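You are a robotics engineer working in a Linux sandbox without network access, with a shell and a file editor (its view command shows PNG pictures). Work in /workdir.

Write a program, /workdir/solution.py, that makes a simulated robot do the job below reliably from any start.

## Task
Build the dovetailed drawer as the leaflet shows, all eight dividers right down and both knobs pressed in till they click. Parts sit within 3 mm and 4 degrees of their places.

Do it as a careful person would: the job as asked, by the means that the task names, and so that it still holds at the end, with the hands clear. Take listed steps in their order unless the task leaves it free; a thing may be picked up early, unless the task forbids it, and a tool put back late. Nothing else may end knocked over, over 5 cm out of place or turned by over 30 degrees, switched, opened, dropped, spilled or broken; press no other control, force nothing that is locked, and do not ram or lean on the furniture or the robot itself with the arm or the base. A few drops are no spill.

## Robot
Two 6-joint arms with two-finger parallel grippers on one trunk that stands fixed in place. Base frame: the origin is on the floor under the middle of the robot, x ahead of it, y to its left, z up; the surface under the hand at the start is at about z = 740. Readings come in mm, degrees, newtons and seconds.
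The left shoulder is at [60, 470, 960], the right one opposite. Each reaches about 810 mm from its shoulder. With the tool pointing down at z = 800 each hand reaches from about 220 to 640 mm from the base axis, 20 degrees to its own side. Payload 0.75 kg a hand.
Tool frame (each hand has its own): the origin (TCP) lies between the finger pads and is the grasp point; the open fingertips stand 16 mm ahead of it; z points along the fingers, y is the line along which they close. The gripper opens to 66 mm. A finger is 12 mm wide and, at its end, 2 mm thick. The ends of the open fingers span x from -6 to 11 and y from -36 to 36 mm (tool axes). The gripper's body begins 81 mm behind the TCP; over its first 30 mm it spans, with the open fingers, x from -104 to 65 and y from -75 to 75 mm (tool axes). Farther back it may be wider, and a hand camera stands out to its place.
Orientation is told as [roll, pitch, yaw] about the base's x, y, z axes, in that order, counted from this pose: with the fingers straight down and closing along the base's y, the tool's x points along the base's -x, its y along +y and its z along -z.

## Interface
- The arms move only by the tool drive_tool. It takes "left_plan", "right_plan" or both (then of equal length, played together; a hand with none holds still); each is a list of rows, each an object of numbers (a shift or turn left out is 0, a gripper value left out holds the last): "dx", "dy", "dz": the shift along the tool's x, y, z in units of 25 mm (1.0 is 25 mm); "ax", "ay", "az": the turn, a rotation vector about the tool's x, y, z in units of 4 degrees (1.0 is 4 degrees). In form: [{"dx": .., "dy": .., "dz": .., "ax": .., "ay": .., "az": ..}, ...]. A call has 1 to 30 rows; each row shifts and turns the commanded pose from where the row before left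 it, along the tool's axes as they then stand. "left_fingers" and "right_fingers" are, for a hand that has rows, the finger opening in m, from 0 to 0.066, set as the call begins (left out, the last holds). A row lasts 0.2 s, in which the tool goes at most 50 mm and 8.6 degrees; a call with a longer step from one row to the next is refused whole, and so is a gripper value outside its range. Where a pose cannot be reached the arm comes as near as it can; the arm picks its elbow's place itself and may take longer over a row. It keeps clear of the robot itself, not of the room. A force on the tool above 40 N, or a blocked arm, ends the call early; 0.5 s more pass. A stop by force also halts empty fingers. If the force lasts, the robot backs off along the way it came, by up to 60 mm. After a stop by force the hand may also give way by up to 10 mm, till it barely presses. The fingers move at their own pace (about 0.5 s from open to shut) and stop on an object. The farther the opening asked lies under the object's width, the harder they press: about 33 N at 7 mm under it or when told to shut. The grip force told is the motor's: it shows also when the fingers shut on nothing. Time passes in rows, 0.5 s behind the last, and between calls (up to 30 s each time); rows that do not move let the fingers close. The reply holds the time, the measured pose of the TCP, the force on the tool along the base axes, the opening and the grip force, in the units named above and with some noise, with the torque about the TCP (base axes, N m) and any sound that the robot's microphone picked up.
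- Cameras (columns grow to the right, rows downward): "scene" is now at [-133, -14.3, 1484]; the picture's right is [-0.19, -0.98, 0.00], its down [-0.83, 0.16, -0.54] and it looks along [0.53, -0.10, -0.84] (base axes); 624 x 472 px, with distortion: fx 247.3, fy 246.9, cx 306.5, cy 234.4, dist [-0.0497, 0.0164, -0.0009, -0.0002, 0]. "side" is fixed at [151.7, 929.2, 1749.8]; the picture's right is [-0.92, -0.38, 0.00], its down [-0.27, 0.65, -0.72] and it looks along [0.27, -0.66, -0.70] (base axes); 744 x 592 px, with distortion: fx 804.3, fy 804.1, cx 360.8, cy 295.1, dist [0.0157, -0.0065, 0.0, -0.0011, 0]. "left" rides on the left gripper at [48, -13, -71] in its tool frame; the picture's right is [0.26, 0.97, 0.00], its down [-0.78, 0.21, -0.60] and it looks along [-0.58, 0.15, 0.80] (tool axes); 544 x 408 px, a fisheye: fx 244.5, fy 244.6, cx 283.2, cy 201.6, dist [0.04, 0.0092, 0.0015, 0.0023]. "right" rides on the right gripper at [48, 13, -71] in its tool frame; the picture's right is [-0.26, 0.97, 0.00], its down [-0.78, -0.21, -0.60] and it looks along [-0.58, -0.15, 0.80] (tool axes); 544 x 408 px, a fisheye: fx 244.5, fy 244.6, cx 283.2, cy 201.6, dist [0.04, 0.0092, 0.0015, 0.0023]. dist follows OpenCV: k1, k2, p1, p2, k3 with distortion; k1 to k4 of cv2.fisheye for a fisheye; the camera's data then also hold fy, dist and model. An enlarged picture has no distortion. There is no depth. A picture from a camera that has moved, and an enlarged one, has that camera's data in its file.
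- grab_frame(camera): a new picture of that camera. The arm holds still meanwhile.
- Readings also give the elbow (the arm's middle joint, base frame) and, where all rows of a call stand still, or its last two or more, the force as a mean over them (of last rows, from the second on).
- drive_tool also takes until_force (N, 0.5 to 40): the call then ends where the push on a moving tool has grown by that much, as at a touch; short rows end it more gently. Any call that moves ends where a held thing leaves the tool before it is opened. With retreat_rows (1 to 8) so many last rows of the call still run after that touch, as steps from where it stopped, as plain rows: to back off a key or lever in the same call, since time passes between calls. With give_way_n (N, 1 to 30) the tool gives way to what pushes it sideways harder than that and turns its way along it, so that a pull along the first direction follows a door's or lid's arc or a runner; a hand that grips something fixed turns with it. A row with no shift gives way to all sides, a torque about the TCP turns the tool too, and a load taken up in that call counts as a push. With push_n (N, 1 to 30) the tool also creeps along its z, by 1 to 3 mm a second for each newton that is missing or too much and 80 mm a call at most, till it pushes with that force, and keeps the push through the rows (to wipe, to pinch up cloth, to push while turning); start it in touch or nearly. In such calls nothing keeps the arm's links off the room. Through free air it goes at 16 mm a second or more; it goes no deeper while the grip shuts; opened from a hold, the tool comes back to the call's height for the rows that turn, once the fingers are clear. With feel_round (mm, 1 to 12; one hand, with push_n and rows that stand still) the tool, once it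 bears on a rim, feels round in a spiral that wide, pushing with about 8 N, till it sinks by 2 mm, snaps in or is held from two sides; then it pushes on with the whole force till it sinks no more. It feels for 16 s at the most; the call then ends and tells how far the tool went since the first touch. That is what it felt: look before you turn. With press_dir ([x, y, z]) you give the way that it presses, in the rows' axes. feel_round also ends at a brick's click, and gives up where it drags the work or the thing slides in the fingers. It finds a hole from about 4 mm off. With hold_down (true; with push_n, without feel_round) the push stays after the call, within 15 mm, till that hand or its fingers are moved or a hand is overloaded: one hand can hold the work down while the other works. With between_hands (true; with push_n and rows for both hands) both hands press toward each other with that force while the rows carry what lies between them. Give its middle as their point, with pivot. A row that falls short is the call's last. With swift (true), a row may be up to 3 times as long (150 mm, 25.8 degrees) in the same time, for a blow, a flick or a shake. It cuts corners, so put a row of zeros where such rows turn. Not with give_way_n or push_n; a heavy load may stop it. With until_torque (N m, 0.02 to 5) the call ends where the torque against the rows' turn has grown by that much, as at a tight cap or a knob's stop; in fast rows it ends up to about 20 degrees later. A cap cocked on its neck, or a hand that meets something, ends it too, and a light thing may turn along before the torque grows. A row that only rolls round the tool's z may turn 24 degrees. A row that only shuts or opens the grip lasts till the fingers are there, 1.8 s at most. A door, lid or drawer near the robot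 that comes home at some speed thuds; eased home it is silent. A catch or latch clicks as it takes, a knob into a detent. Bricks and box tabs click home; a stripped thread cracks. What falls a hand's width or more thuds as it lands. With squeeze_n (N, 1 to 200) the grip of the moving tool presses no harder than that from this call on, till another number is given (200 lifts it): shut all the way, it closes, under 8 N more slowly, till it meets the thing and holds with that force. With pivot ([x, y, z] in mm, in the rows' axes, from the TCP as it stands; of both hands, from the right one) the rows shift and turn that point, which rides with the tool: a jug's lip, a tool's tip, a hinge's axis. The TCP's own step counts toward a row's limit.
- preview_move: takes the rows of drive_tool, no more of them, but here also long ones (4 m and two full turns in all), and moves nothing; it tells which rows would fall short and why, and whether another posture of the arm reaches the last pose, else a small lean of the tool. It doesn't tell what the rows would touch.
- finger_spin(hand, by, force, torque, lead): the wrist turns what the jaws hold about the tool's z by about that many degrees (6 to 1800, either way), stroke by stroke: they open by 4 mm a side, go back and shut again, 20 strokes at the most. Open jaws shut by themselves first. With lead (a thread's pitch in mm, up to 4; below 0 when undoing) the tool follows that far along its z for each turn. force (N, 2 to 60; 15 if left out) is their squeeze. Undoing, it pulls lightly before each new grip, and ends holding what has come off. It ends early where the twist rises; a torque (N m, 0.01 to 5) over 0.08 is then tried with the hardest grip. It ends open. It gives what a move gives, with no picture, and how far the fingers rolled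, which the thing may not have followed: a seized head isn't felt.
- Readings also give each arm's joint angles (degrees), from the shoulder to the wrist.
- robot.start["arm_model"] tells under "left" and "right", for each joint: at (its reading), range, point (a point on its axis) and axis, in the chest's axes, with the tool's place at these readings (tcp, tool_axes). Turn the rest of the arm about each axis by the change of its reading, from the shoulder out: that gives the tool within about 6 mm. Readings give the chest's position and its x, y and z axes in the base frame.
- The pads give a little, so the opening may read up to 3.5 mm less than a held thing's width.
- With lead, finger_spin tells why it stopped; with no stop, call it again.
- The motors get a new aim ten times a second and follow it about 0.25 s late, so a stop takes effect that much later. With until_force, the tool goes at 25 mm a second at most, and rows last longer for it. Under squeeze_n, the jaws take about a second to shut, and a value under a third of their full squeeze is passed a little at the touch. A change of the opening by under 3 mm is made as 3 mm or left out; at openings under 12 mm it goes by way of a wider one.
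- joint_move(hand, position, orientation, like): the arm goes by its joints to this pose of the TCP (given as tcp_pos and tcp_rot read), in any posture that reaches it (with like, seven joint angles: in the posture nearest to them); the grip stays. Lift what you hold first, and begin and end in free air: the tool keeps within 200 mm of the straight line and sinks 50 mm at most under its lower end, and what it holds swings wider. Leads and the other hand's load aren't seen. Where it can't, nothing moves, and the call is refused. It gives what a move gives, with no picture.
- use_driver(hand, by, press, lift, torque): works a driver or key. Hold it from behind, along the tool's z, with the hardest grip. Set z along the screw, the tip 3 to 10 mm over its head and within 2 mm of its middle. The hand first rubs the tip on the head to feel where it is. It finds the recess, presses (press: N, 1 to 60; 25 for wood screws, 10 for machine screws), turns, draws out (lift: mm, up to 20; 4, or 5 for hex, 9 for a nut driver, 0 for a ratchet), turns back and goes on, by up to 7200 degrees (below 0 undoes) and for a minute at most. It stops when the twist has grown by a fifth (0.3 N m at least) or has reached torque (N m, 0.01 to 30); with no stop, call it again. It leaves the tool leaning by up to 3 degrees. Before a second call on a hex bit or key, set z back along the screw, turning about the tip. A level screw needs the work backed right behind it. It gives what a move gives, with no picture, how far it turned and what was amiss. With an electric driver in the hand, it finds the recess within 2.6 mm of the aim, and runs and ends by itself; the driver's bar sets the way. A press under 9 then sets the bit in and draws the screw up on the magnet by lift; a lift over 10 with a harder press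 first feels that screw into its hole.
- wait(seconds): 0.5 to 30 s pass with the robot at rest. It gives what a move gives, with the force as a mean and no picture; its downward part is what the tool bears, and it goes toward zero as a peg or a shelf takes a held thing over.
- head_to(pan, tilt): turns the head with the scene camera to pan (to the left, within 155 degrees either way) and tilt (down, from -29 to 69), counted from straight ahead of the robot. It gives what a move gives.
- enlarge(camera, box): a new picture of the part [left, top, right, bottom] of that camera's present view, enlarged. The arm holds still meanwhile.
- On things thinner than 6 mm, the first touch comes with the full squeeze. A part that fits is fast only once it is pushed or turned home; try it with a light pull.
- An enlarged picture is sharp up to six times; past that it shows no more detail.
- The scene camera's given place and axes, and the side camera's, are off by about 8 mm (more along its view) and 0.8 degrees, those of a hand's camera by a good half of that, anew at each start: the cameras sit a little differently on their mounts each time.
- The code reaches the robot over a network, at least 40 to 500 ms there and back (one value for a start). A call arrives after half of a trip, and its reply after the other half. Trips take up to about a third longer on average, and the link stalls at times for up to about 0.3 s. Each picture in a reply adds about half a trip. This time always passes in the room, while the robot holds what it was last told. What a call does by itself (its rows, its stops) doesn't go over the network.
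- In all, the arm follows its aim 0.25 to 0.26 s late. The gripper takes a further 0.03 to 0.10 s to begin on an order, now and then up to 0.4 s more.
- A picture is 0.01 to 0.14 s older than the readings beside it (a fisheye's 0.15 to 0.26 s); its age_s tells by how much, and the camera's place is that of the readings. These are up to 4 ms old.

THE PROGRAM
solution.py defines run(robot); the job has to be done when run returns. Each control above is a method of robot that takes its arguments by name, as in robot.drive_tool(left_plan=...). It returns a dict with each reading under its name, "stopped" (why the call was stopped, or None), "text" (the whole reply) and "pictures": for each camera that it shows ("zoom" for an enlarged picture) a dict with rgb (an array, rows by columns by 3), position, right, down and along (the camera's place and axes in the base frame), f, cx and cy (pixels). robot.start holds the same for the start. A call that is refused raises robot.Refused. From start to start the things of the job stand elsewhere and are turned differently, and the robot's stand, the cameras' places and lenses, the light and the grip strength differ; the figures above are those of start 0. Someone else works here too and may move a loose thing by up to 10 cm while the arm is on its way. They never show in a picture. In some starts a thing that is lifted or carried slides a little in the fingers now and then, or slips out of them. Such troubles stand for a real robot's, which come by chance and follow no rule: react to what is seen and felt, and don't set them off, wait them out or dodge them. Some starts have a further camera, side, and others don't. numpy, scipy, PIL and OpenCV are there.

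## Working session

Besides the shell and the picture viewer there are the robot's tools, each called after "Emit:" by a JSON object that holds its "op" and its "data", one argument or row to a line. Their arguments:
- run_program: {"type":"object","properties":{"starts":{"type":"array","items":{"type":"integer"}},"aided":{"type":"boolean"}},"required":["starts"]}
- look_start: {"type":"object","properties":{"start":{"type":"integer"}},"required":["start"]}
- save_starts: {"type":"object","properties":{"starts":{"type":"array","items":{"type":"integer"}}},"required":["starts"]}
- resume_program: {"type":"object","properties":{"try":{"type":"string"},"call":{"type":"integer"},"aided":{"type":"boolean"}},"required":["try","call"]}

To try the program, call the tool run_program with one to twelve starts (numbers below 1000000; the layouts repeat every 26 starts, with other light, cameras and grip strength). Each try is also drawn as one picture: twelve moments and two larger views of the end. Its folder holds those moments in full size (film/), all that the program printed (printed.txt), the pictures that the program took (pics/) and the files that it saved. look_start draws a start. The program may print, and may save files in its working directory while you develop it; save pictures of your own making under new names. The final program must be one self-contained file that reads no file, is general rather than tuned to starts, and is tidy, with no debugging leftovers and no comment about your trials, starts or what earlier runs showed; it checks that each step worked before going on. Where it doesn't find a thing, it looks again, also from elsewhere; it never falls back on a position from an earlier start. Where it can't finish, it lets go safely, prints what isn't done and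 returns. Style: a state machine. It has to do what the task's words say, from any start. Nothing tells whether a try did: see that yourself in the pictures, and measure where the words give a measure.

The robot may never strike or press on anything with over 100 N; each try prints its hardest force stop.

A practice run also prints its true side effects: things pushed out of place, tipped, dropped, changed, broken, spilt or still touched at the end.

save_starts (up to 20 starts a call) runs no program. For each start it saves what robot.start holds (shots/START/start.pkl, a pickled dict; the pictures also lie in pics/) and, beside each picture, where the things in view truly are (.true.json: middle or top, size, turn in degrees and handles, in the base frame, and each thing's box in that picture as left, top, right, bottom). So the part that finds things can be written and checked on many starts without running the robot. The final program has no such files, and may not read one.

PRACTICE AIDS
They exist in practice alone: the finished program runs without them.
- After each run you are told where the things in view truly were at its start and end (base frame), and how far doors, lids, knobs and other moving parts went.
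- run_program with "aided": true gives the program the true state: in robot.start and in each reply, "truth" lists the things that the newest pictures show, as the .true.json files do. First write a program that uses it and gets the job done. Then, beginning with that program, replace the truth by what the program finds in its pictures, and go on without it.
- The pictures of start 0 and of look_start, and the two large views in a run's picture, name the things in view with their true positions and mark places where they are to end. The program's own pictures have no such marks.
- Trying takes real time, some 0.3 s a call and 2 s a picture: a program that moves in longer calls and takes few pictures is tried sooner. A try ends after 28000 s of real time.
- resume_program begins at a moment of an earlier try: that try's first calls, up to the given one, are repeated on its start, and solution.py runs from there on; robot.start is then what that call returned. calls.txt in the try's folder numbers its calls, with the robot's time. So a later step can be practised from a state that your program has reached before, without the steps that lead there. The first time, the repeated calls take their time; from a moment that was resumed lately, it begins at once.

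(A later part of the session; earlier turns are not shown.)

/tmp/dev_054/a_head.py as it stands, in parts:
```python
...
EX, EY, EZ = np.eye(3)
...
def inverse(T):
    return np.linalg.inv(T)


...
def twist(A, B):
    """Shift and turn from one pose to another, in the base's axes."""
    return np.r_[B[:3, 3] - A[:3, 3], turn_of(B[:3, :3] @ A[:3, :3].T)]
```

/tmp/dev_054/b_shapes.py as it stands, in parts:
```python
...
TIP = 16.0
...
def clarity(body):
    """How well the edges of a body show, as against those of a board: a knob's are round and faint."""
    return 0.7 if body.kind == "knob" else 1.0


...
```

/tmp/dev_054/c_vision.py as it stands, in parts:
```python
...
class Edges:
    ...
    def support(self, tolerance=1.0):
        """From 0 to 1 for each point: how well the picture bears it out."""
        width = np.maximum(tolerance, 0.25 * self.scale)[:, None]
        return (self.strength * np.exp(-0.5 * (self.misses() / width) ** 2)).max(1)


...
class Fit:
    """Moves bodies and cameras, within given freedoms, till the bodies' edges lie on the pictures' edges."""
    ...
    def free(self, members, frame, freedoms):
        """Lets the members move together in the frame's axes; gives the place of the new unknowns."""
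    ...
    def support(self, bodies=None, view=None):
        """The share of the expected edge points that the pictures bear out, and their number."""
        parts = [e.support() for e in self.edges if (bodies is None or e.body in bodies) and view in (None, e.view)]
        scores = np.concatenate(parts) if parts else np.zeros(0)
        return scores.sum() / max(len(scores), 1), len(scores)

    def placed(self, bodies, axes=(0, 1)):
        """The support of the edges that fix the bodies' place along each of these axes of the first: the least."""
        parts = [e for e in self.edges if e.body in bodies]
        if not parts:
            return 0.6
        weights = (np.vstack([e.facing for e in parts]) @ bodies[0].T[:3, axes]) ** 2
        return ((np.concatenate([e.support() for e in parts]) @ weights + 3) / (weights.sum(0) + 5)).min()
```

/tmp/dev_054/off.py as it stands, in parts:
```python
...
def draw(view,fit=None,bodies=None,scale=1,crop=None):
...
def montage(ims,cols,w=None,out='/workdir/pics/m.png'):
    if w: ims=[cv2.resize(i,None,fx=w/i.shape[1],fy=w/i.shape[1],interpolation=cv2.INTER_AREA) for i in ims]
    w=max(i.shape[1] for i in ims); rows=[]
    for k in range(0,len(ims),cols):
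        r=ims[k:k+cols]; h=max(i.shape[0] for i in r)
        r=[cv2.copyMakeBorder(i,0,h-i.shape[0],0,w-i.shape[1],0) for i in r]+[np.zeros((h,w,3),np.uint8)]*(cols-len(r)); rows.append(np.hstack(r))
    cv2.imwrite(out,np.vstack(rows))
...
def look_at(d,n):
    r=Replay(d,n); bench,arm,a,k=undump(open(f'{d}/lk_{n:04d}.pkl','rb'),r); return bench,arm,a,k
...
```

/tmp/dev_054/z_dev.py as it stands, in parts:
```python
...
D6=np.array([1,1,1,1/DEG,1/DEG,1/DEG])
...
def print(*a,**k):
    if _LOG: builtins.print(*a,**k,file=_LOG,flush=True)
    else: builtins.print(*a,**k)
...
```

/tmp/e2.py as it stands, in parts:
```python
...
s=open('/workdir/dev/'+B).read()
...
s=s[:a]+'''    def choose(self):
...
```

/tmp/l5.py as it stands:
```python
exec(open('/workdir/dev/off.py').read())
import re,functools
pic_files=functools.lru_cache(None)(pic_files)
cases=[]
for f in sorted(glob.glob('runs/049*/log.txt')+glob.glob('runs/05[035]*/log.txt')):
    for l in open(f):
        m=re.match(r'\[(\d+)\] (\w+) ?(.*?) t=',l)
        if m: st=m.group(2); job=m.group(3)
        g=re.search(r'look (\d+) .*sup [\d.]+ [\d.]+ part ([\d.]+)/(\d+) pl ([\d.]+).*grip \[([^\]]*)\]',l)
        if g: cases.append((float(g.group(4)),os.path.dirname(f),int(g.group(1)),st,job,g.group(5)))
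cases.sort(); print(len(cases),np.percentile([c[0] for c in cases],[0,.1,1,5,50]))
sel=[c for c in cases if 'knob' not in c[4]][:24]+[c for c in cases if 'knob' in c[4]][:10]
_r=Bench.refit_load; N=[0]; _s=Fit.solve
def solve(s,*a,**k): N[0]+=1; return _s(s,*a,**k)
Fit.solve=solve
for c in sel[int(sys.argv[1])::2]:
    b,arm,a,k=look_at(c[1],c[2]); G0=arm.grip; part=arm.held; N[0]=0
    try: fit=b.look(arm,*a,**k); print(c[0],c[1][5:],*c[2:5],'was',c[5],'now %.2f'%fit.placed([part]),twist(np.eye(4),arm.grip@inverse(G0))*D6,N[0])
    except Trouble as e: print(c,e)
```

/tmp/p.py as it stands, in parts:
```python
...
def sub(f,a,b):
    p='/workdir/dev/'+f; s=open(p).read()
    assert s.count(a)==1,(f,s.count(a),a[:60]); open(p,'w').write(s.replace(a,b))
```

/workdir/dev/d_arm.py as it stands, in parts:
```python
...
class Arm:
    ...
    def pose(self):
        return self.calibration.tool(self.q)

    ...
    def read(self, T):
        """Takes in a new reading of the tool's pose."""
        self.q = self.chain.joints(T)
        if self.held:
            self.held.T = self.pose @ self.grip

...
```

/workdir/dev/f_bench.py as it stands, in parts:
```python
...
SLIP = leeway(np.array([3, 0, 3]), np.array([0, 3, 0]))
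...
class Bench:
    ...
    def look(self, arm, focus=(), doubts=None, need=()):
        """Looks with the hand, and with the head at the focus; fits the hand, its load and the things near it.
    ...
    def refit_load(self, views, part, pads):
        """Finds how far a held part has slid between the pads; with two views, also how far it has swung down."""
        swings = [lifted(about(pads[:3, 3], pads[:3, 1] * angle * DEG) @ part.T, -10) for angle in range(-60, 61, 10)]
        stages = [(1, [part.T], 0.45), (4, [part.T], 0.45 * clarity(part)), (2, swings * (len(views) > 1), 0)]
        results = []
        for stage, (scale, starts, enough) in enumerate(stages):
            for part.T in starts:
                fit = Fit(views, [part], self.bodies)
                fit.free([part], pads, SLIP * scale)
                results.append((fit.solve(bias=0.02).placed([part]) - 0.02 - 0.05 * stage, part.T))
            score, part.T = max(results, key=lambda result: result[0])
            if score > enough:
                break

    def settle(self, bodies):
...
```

```bash
cd /workdir; cut -c1-200 runs/056_start141/log.txt | head -40
```

```text
[512] lift short divider 3 t=1047 real=0
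  move 513 r 8 miss [ 1.0 -0.2  0.1  0.2  0.0 -0.0] F [ 0.0 -1.0 -7.0] w 5.0  off [-254.4  -73.9   69.3   -0.2   -0.0   85.6]
  look 513 corr [-0.1  0.3  0.2 -0.0  0.1  0.1] sup 0.70 0.75 part 0.44/218 pl 0.45 foc 0.60 grip [-4.8  0.3  4.9  0.1 14.6 -0.2]  off [-253.2  -68.9   62.8   10.9  -11.7   85.4] 5s
[515] bring short divider 3 t=1050 real=7
  move 516 r 27 miss [-1.0 -0.5 -0.4 -0.1  0.2 -0.0] F [ 2.0  2.0  4.0] w 5.0  off [ 0.6 -1.1 68.5 -0.2 -0.1 -0.0]
  look 516 corr [ 0.7 -0.1 -0.5  0.0  0.1 -0.1] sup 0.70 0.77 part 0.68/304 pl 0.65 foc 0.70 grip [ 3.0 -0.2  4.9  0.0  7.1 -0.1]  off [ 6.6 -0.8 59.7 -0.3 -7.1 -0.1] 4s
     ends [ 9.0 -1.0 24.3  7.9 -0.8  5.1]
[518] start_divider short divider 3 t=1058 real=20
  move 519 r 11 miss [-1.5 -0.5 -0.4 -0.1 -0.2  0.2] F [ 2.0  1.0  4.0] w 5.0  off [-12.0  -1.4  61.0   0.1   6.9   0.2]
  look 519 corr [ 0.0 -0.3 -0.2  0.0 -0.0 -0.1] sup 0.72 0.75 part 0.65/301 pl 0.62 foc 0.70 grip [-0.1  0.1  0.1  0.2 -0.0  0.0]  off [-12.0  -1.3  60.8   0.3   7.0  -0.0] 4s
     ends [-13.4  -1.2   6.4 -14.5  -1.1  25.3]
  move 522 r 9 miss [-0.9  0.9 -2.0 -0.2 -0.0  0.1] F [ 7.0  8.0 -4.0] w 5.0  off [-6.4 -3.5 45.4 -0.7  6.8  0.0]
  move 523 r 8 miss [-0.8  0.3 -0.5  0.0  0.2  0.1] F [ 9.0  9.0 -6.0] w 5.0  off [-6.0 -3.5 47.1 -0.9  7.0  0.1]
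  move 524 r 6 miss [-1.3  0.3  0.7  0.2  0.0  0.1] F [ 9.0 10.0 -6.0] w 5.0  off [-0.7 -3.8 48.4 -0.8  7.2  0.0]
  move 525 r 9 miss [-1.1  0.3  1.2  0.3  0.6 -0.1] F [ 3.0  4.0 -5.0] w 5.0  off [-0.2  2.7 48.9  0.7  7.3 -0.1]
  move 526 r 4 miss [ 0.6 -0.6  1.4  0.3 -0.1 -0.1] F [ 8.0  9.0 -5.0] w 5.0  off [ 0.7  2.2 49.1  0.6  7.3 -0.1]
  look 526 corr [-0.3  0.2 -0.2  0.0 -0.1 -0.1] sup 0.72 0.75 part 0.67/299 pl 0.64 foc 0.72 grip [-0.2  0.2 -0.6  0.1 -0.1  0.2]  off [ 0.7  1.8 49.5  0.6  7.4 -0.5] 4s
     ends [ 0.7  1.1 -5.6 -0.6  2.6 14.6]
[528] level_divider short divider 3 t=1077 real=54
  move 529 r 9 miss [ 1.2  0.0  1.4  0.3  0.0 -0.0] F [-10.0  -9.0   3.0] w 5.0  off [-0.4  2.4 44.1 -0.4  5.8 -1.0]
  move 530 r 11 miss [ 1.3  0.2  1.2  0.3 -0.1 -0.3] F [-8.0 -8.0  2.0] w 5.0  off [-0.5  0.3 42.4  0.4  4.7  0.7]
  move 531 r 10 miss [ 1.2 -0.1  1.5  0.1 -0.2 -0.1] F [-7.0 -9.0  3.0] w 5.0  off [ 0.1  2.6 41.1 -0.2  3.4 -1.0]
  move 532 r 10 miss [ 2.4 -0.5  2.9  0.5  0.2 -0.6] F [ -9.0 -10.0   4.0] w 5.0  off [  0.3   1.3  41.1   0.1   2.7   0.3]
  move 533 r 10 miss [ 0.9 -0.9  3.0  0.5 -0.2  0.1] F [-10.0 -12.0   4.0] w 5.0  off [ 0.8  2.2 39.7 -0.1  1.6 -0.8]
  move 534 r 10 miss [ 2.6 -0.7  3.2  0.5  0.1 -0.6] F [-4.0 -6.0  4.0] w 5.0  off [  0.8   1.6  38.4   0.2   0.5   0.3]
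  move 535 r 5 miss [ 1.7 -0.8  4.1  0.2  0.1 -0.3] F [ -8.0 -12.0   5.0] w 5.0  off [ 0.6  1.7 37.2 -0.1  0.2 -0.3]
  look 535 corr [ 0.2  0.4 -0.5  0.0 -0.1 -0.0] sup 0.69 0.72 part 0.67/293 pl 0.64 foc 0.66 grip [ 0.9 -0.1 -0.7 -0.1 -4.2 -0.0]  off [ 0.2  1.5 38.7 -0.2  4.5 -0.4] 4s
     ends [  0.9   0.9 -12.4   0.5   2.1  -0.3]
  move 538 r 8 miss [ 0.2 -1.2  0.5 -0.1 -0.2 -0.0] F [ 9.0 10.0 -4.0] w 5.0  off [ 1.2  2.1 43.0 -0.3  5.4 -1.3]
  move 539 r 13 miss [ 1.0 -0.5  1.9  0.2 -0.2 -0.2] F [-8.0 -8.0  1.0] w 5.0  off [ 0.3 -0.5 43.0  0.6  4.7  1.1]
  move 540 r 13 miss [ 0.6 -0.3  1.9  0.3 -0.3  0.2] F [-8.0 -9.0  1.0] w 5.0  off [ 0.1  2.5 41.6 -0.0  3.6 -1.1]
  move 541 r 13 miss [ 0.8 -0.8  2.1  0.1 -0.2  0.0] F [ -8.0 -10.0   1.0] w 5.0  off [ 0.9 -0.8 40.1  0.6  2.3  1.3]
  move 542 r 13 miss [-0.8  0.3  1.3  0.3 -0.3  0.5] F [-7.0 -9.0  2.0] w 5.0  off [-0.2  0.9 37.9 -0.0  1.4 -0.8]
  move 543 r 13 miss [ 1.7 -0.3  2.2  0.5 -0.1 -0.7] F [-5.0 -6.0  3.0] w 5.0  off [  0.5   0.5  37.4   0.5   0.5   0.6]
  move 544 r 6 miss [ 0.6 -0.2  2.8  0.2 -0.3  0.2] F [-6.0 -8.0  2.0] w 5.0  off [  0.0   0.8  35.9   0.3   0.2   0.2]
  look 544 corr [-0.1 -0.1 -0.0  0.0  0.0 -0.1] sup 0.69 0.75 part 0.65/289 pl 0.62 foc 0.71 grip [-0.0 -0.2  0.3 -0.0 -0.3 -0.0]  off [-1.0  0.6 35.7  0.3  0.5  0.2] 4s
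     ends [ -1.0   0.9 -10.1  -1.0   0.3  -8.6]
[546] lower_divider short divider 3 t=1122 real=158
  move 547 r 4 miss [-1.1 -0.2  3.2  0.6 -0.3  0.1] F [ 2.0  1.0  4.0] w 5.0  off [-0.3 -0.9 23.4  0.3  0.6  0.1]
  move 548 r 2 miss [-1.2 -0.8  1.6  0.4 -0.1  0.1] F [ 0.0 -2.0  3.0] w 5.0  off [ 0.5 -1.2 14.7  0.1  0.4  0.1]
```

```bash
cd /workdir; cat > /tmp/l6.py <<'E'
exec(open('/workdir/dev/off.py').read())
b,arm,a,k=look_at('runs/056_start141',513); part=arm.held; T0=part.T; pads=arm.pose@pose(EZ*(TIP-4))
_s=Fit.solve; ims=[]
def solve(s,*a,**k):
    r=_s(s,*a,**k)
    if s.bodies==[part]: print(len(s.views),'pl %.2f'%s.placed([part]),[('%.2f/%d'%s.support([part],v)) for v in s.views],twist(np.eye(4),inverse(pads)@part.T@inverse(T0)@pads)*D6)
    return r
Fit.solve=solve
fit=b.look(arm,*a,**k); montage([draw(v,fit) for v in fit.views],2,800)
E
python /tmp/l6.py
```

```text
1 pl 0.34 ['0.33/143'] [ 0.09  0.30 -1.25  0.04  8.36 -0.02]
1 pl 0.26 ['0.35/143'] [-2.72  0.30  4.96  0.04 13.81 -0.02]
2 pl 0.41 ['0.39/142', '0.45/75'] [-1.83  0.37  4.50  0.09 14.46 -0.06]
2 pl 0.32 ['0.40/142', '0.49/78'] [ 0.65  0.37  3.17  0.09 14.14 -0.06]
2 pl 0.17 ['0.16/205', '0.15/68'] [  3.06   0.35   5.22   0.05 -47.86  -0.10]
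2 pl 0.19 ['0.21/177', '0.19/81'] [  6.74   0.35   8.49   0.06 -33.75  -0.09]
2 pl 0.20 ['0.21/165', '0.15/80'] [  2.55   0.35   9.60   0.06 -31.62  -0.09]
2 pl 0.19 ['0.21/143', '0.13/82'] [  2.85   0.35  11.29   0.07 -24.56  -0.08]
2 pl 0.19 ['0.21/123', '0.12/88'] [  4.62   0.33  18.43   0.07 -13.61  -0.08]
2 pl 0.26 ['0.26/145', '0.21/83'] [ 5.22  0.35  6.37  0.08 -5.98 -0.07]
2 pl 0.46 ['0.55/142', '0.60/81'] [ 2.74  0.35  9.44  0.09 21.21 -0.05]
2 pl 0.46 ['0.56/141', '0.60/83'] [ 2.62  0.35  9.49  0.09 21.11 -0.05]
2 pl 0.38 ['0.38/147', '0.53/83'] [ 1.68  0.35  9.51  0.09 24.97 -0.05]
2 pl 0.29 ['0.23/145', '0.32/86'] [ 2.08  0.35 11.58  0.10 39.18 -0.04]
2 pl 0.27 ['0.26/134', '0.22/92'] [ 7.64  0.33 17.93  0.11 50.30 -0.03]
2 pl 0.22 ['0.19/170', '0.18/104'] [ 0.22  0.35  7.84  0.11 56.77 -0.02]
2 pl 0.23 ['0.18/203', '0.21/97'] [-0.14  0.35  8.54  0.11 66.99 -0.01]
```

```bash
cd /workdir; cat > /tmp/e.py <<'E'
exec(open('/tmp/p.py').read())
sub('f_bench.py','''        stages = [(1, [part.T], 0.45), (4, [part.T], 0.45 * clarity(part)), (2, swings * (len(views) > 1), 0)]
        results = []
        for stage, (scale, starts, enough) in enumerate(stages):
            for part.T in starts:
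                fit = Fit(views, [part], self.bodies)
                fit.free([part], pads, SLIP * scale)
                results.append((fit.solve(bias=0.02).placed([part]) - 0.02 - 0.05 * stage, part.T))
            score, part.T = max(results, key=lambda result: result[0])
            if score > enough:
                break
''','''        stages = [(1, [part.T], 0.47), (4, [part.T], 0.5 * clarity(part)), (2, swings * (len(views) > 1), 0)]
        results = []
        for stage, (scale, starts, enough) in enumerate(stages):
            for start in starts:
                part.T, fit = start, Fit(views, [part], self.bodies)
                fit.free([part], pads, SLIP * scale)
                placed = fit.solve(bias=0.02).placed([part])
                results.append((placed + fit.support()[0] - 0.05 * stage, placed, part.T))
            _, placed, part.T = max(results, key=lambda result: result[0])
            if placed > enough:
                break
''')
E
python /tmp/e.py; cat >> /tmp/l6.py <<'E'
print(fit.placed([part]),twist(np.eye(4),inverse(pads)@part.T@inverse(T0)@pads)*D6)
E
python /tmp/l6.py | tail -1; python /tmp/l5.py 0 > /tmp/o1.txt & python /tmp/l5.py 1 > /tmp/o2.txt; wait; cat /tmp/o1.txt /tmp/o2.txt | cut -c1-170
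```

```text
0.47715786910780905 [ 2.52  0.34  9.29  0.25 21.11 -0.13]
2788 [ 0.33  0.36  0.45  0.51  0.64]
0.33 053_start136 567 lower_divider short divider 2 was -1.5  0.0  0.4  0.1  0.2  0.0 now 0.63 [ 0.13 -0.05  0.19  0.06  0.04  0.03] 17
0.36 049_start110 545 lower_divider short divider 3 was -1.5 -0.0  0.5  0.1  0.1  0.1 now 0.36 [-1.53 -0.03  0.48  0.07  0.12  0.05] 17
0.38 053_start136 608 lower_divider short divider 3 was -1.6 -0.0  0.1  0.0  0.4  0.0 now 0.48 [ 1.35 -0.03 -0.51 -0.00  0.17 -0.05] 17
0.41 049_start107 509 lower_divider short divider 1 was -1.5  0.0  0.4 -0.0  0.2  0.0 now 0.66 [ 0.07 -0.07  0.15 -0.05 -0.02 -0.03] 17
0.41 050_start125 451 start_divider long divider 2 was  0.1 -0.0 -0.1  0.0  0.1  0.0 now 0.41 [ 0.13 -0.02 -0.14  0.02  0.07  0.00] 18
0.42 050_start126 653 lower_divider short divider 3 was -1.6 -0.0  0.5 -0.0  0.4 -0.0 now 0.61 [-0.21 -0.05  0.44 -0.02 -0.08 -0.07] 17
0.43 049_start104 428 lower_divider short divider 1 was -1.5  0.0  0.5  0.0 -0.6  0.1 now 0.43 [-1.52  0.02  0.55  0.05 -0.59  0.10] 17
0.43 049_start115 411 level_divider long divider 3 was -0.3  0.1  0.7  0.0 -0.7 -0.3 now 0.43 [-0.28  0.08  0.74  0.02 -0.66 -0.27] 18
0.43 050_start128 377 start_divider long divider 1 was -0.0  0.1  0.1  0.2 -0.1 -0.4 now 0.43 [-0.02  0.10  0.15  0.16 -0.12 -0.42] 18
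0.43 053_start129 320 start_divider long divider 2 was  0.0 -0.0  0.0  0.1 -0.0  0.0 now 0.43 [ 0.02 -0.00  0.04  0.07 -0.01  0.03] 18
0.43 055_start149 550 lower_divider short divider 3 was -1.5 -0.0  0.7  0.1 -0.8  0.0 now 0.50 [ 0.90 -0.08  0.24  0.08 -1.05 -0.02] 17
0.44 050_start125 448 bring long divider 2 was -0.1  0.0  0.4  0.1 -0.4 -0.0 now 0.44 [-0.10  0.04  0.42  0.05 -0.39 -0.01] 18
0.45 053_start133 268 start_knob knob 1 was -0.1  0.0  0.0 -0.0  1.4 -0.0 now 0.45 [-0.09  0.01  0.00 -0.00  1.40 -0.02] 4
0.49 050_start124 317 bring knob 1 was  1.3 -0.0 -1.3 -0.0 -2.3 -0.0 now 0.49 [ 1.33 -0.00 -1.34 -0.04 -2.32 -0.05] 3
0.51 049_start107 277 start_knob knob 1 was  0.0  0.0 -0.2  0.0 -0.2  0.0 now 0.51 [ 0.02  0.04 -0.22  0.00 -0.23  0.01] 3
0.52 055_start141 263 start_knob knob 2 was  0.1  0.0 -0.2 -0.0  0.1 -0.0 now 0.52 [ 0.12  0.01 -0.19 -0.03  0.08 -0.05] 3
0.53 049_start115 267 start_knob knob 2 was -0.0  0.0  0.0 -0.0  0.2 -0.0 now 0.53 [-0.01  0.02  0.01 -0.00  0.23 -0.00] 3
2788 [ 0.33  0.36  0.45  0.51  0.64]
0.35 055_start150 562 lower_divider short divider 3 was -1.6  0.0 -0.2 -0.0  0.6 -0.0 now 0.69 [-0.14  0.04 -0.49 -0.03  0.37 -0.07] 17
0.36 055_start150 520 lower_divider short divider 2 was -1.5 -0.0  0.2 -0.0  0.4  0.0 now 0.68 [ 0.11 -0.01 -0.09  0.01  0.29  0.03] 17
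0.4 050_start128 386 level_divider long divider 1 was  0.4 -0.1 -0.3 -0.1 -0.6  0.1 now 0.40 [ 0.37 -0.05 -0.29 -0.05 -0.60  0.09] 18
0.41 050_start119 395 start_divider long divider 2 was  0.1  0.0 -0.0 -0.0 -0.2 -0.0 now 0.41 [ 0.10  0.02 -0.04 -0.02 -0.24 -0.03] 18
0.42 049_start107 550 lower_divider short divider 2 was -1.6  0.0  0.7 -0.1  0.1  0.1 now 0.42 [-1.57  0.02  0.70 -0.11  0.12  0.07] 18
0.42 053_start136 685 level_divider short divider 5 was -0.6 -0.0  0.1  0.0  0.4  0.1 now 0.42 [-0.63 -0.03  0.11  0.02  0.42  0.13] 4
0.43 049_start110 581 level_divider short divider 4 was -0.1 -0.0 -0.3  0.0 -0.1 -0.0 now 0.64 [-1.40 -0.03 -0.29  0.04  0.06  0.00] 17
0.43 049_start115 501 lower_divider short divider 2 was -1.5  0.0  0.6 -0.0 -0.3  0.1 now 0.43 [-1.51  0.02  0.59 -0.05 -0.27  0.08] 17
0.43 050_start128 391 lower_divider long divider 1 was  0.1 -0.1 -0.3 -0.1 -0.2  0.1 now 0.43 [ 0.13 -0.06 -0.33 -0.08 -0.16  0.12] 18
0.43 053_start136 445 level_divider long divider 3 was  1.1 -0.2 -1.1 -0.2 -2.1  0.6 now 0.43 [ 1.14 -0.17 -1.09 -0.23 -2.12  0.64] 18
0.44 049_start110 503 lower_divider short divider 2 was -1.5 -0.1  0.6  0.1  0.6  0.1 now 0.44 [-1.48 -0.09  0.56  0.07  0.59  0.09] 17
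0.44 050_start125 459 start_divider long divider 2 was -0.0 -0.0 -0.1 -0.0 -0.0  0.0 now 0.44 [-0.03 -0.02 -0.06 -0.03 -0.01  0.01] 18
0.49 049_start104 203 start_knob knob 1 was  0.4  0.1 -0.6 -0.0 -0.0 -0.0 now 0.49 [ 0.35  0.09 -0.59 -0.02 -0.03 -0.02] 3
0.49 050_start124 334 start_knob knob 1 was -0.1  0.0  0.1 -0.0  0.0 -0.0 now 0.49 [-0.10  0.01  0.10 -0.02  0.05 -0.02] 3
0.52 050_start128 337 start_knob knob 2 was  0.2  0.0 -0.2 -0.0 -0.3 -0.0 now 0.52 [ 0.20  0.03 -0.15 -0.02 -0.32 -0.01] 3
0.53 049_start107 246 bring knob 1 was -0.1  0.0  0.0 -0.0 -0.4 -0.2 now 0.53 [-0.10  0.02  0.03 -0.01 -0.39 -0.23] 3
0.53 050_start125 310 start_knob knob 1 was  0.0  0.0 -0.0 -0.0 -0.3  0.0 now 0.53 [ 0.04  0.03 -0.03 -0.00 -0.32  0.00] 3
```

```bash
cd /workdir && ls dev && wc -l dev/*.py && cat dev/mk.sh && cat dev/sum.sh
```

```text
a_head.py
b_shapes.py
c_vision.py
d_arm.py
e_find.py
f_bench.py
g_drag.py
h_grasp.py
i_build.py
mk.sh
mont.py
off.py
old
pr.sh
rs.sh
sum.sh
z_dev.py
z_exp.py
    89 dev/a_head.py
   211 dev/b_shapes.py
   336 dev/c_vision.py
   339 dev/d_arm.py
   251 dev/e_find.py
   287 dev/f_bench.py
    85 dev/g_drag.py
   132 dev/h_grasp.py
   732 dev/i_build.py
     9 dev/mont.py
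    76 dev/off.py
   149 dev/z_dev.py
    33 dev/z_exp.py
  2729 total
#!/bin/bash
# mk.sh [extra files] : builds solution.py
cd /workdir/dev; cat [a-y]_*.py "$@" > ../solution.py; python -m py_compile ../solution.py && wc -l ../solution.py
#!/bin/bash
# sum.sh NNN : troubles, mends and notes of a run
for d in /workdir/runs/$1_start*; do echo "== $(basename $d) $(tail -1 $d/log.txt | cut -c1-80) slides=$(grep -c '\] slide_side' $d/log.txt) second=$(grep -c '\] catch_second' $d/log.txt)"; grep -n "^the \|^knob\|^long\|^short\|Error\|Not done\|Not sure\|FAILED\|-> press\|-> retake\|NOTE.*\(thud\|slip\)" $d/log.txt | grep -v "snap" | cut -c1-${2:-130} | head -${3:-10}; done
```

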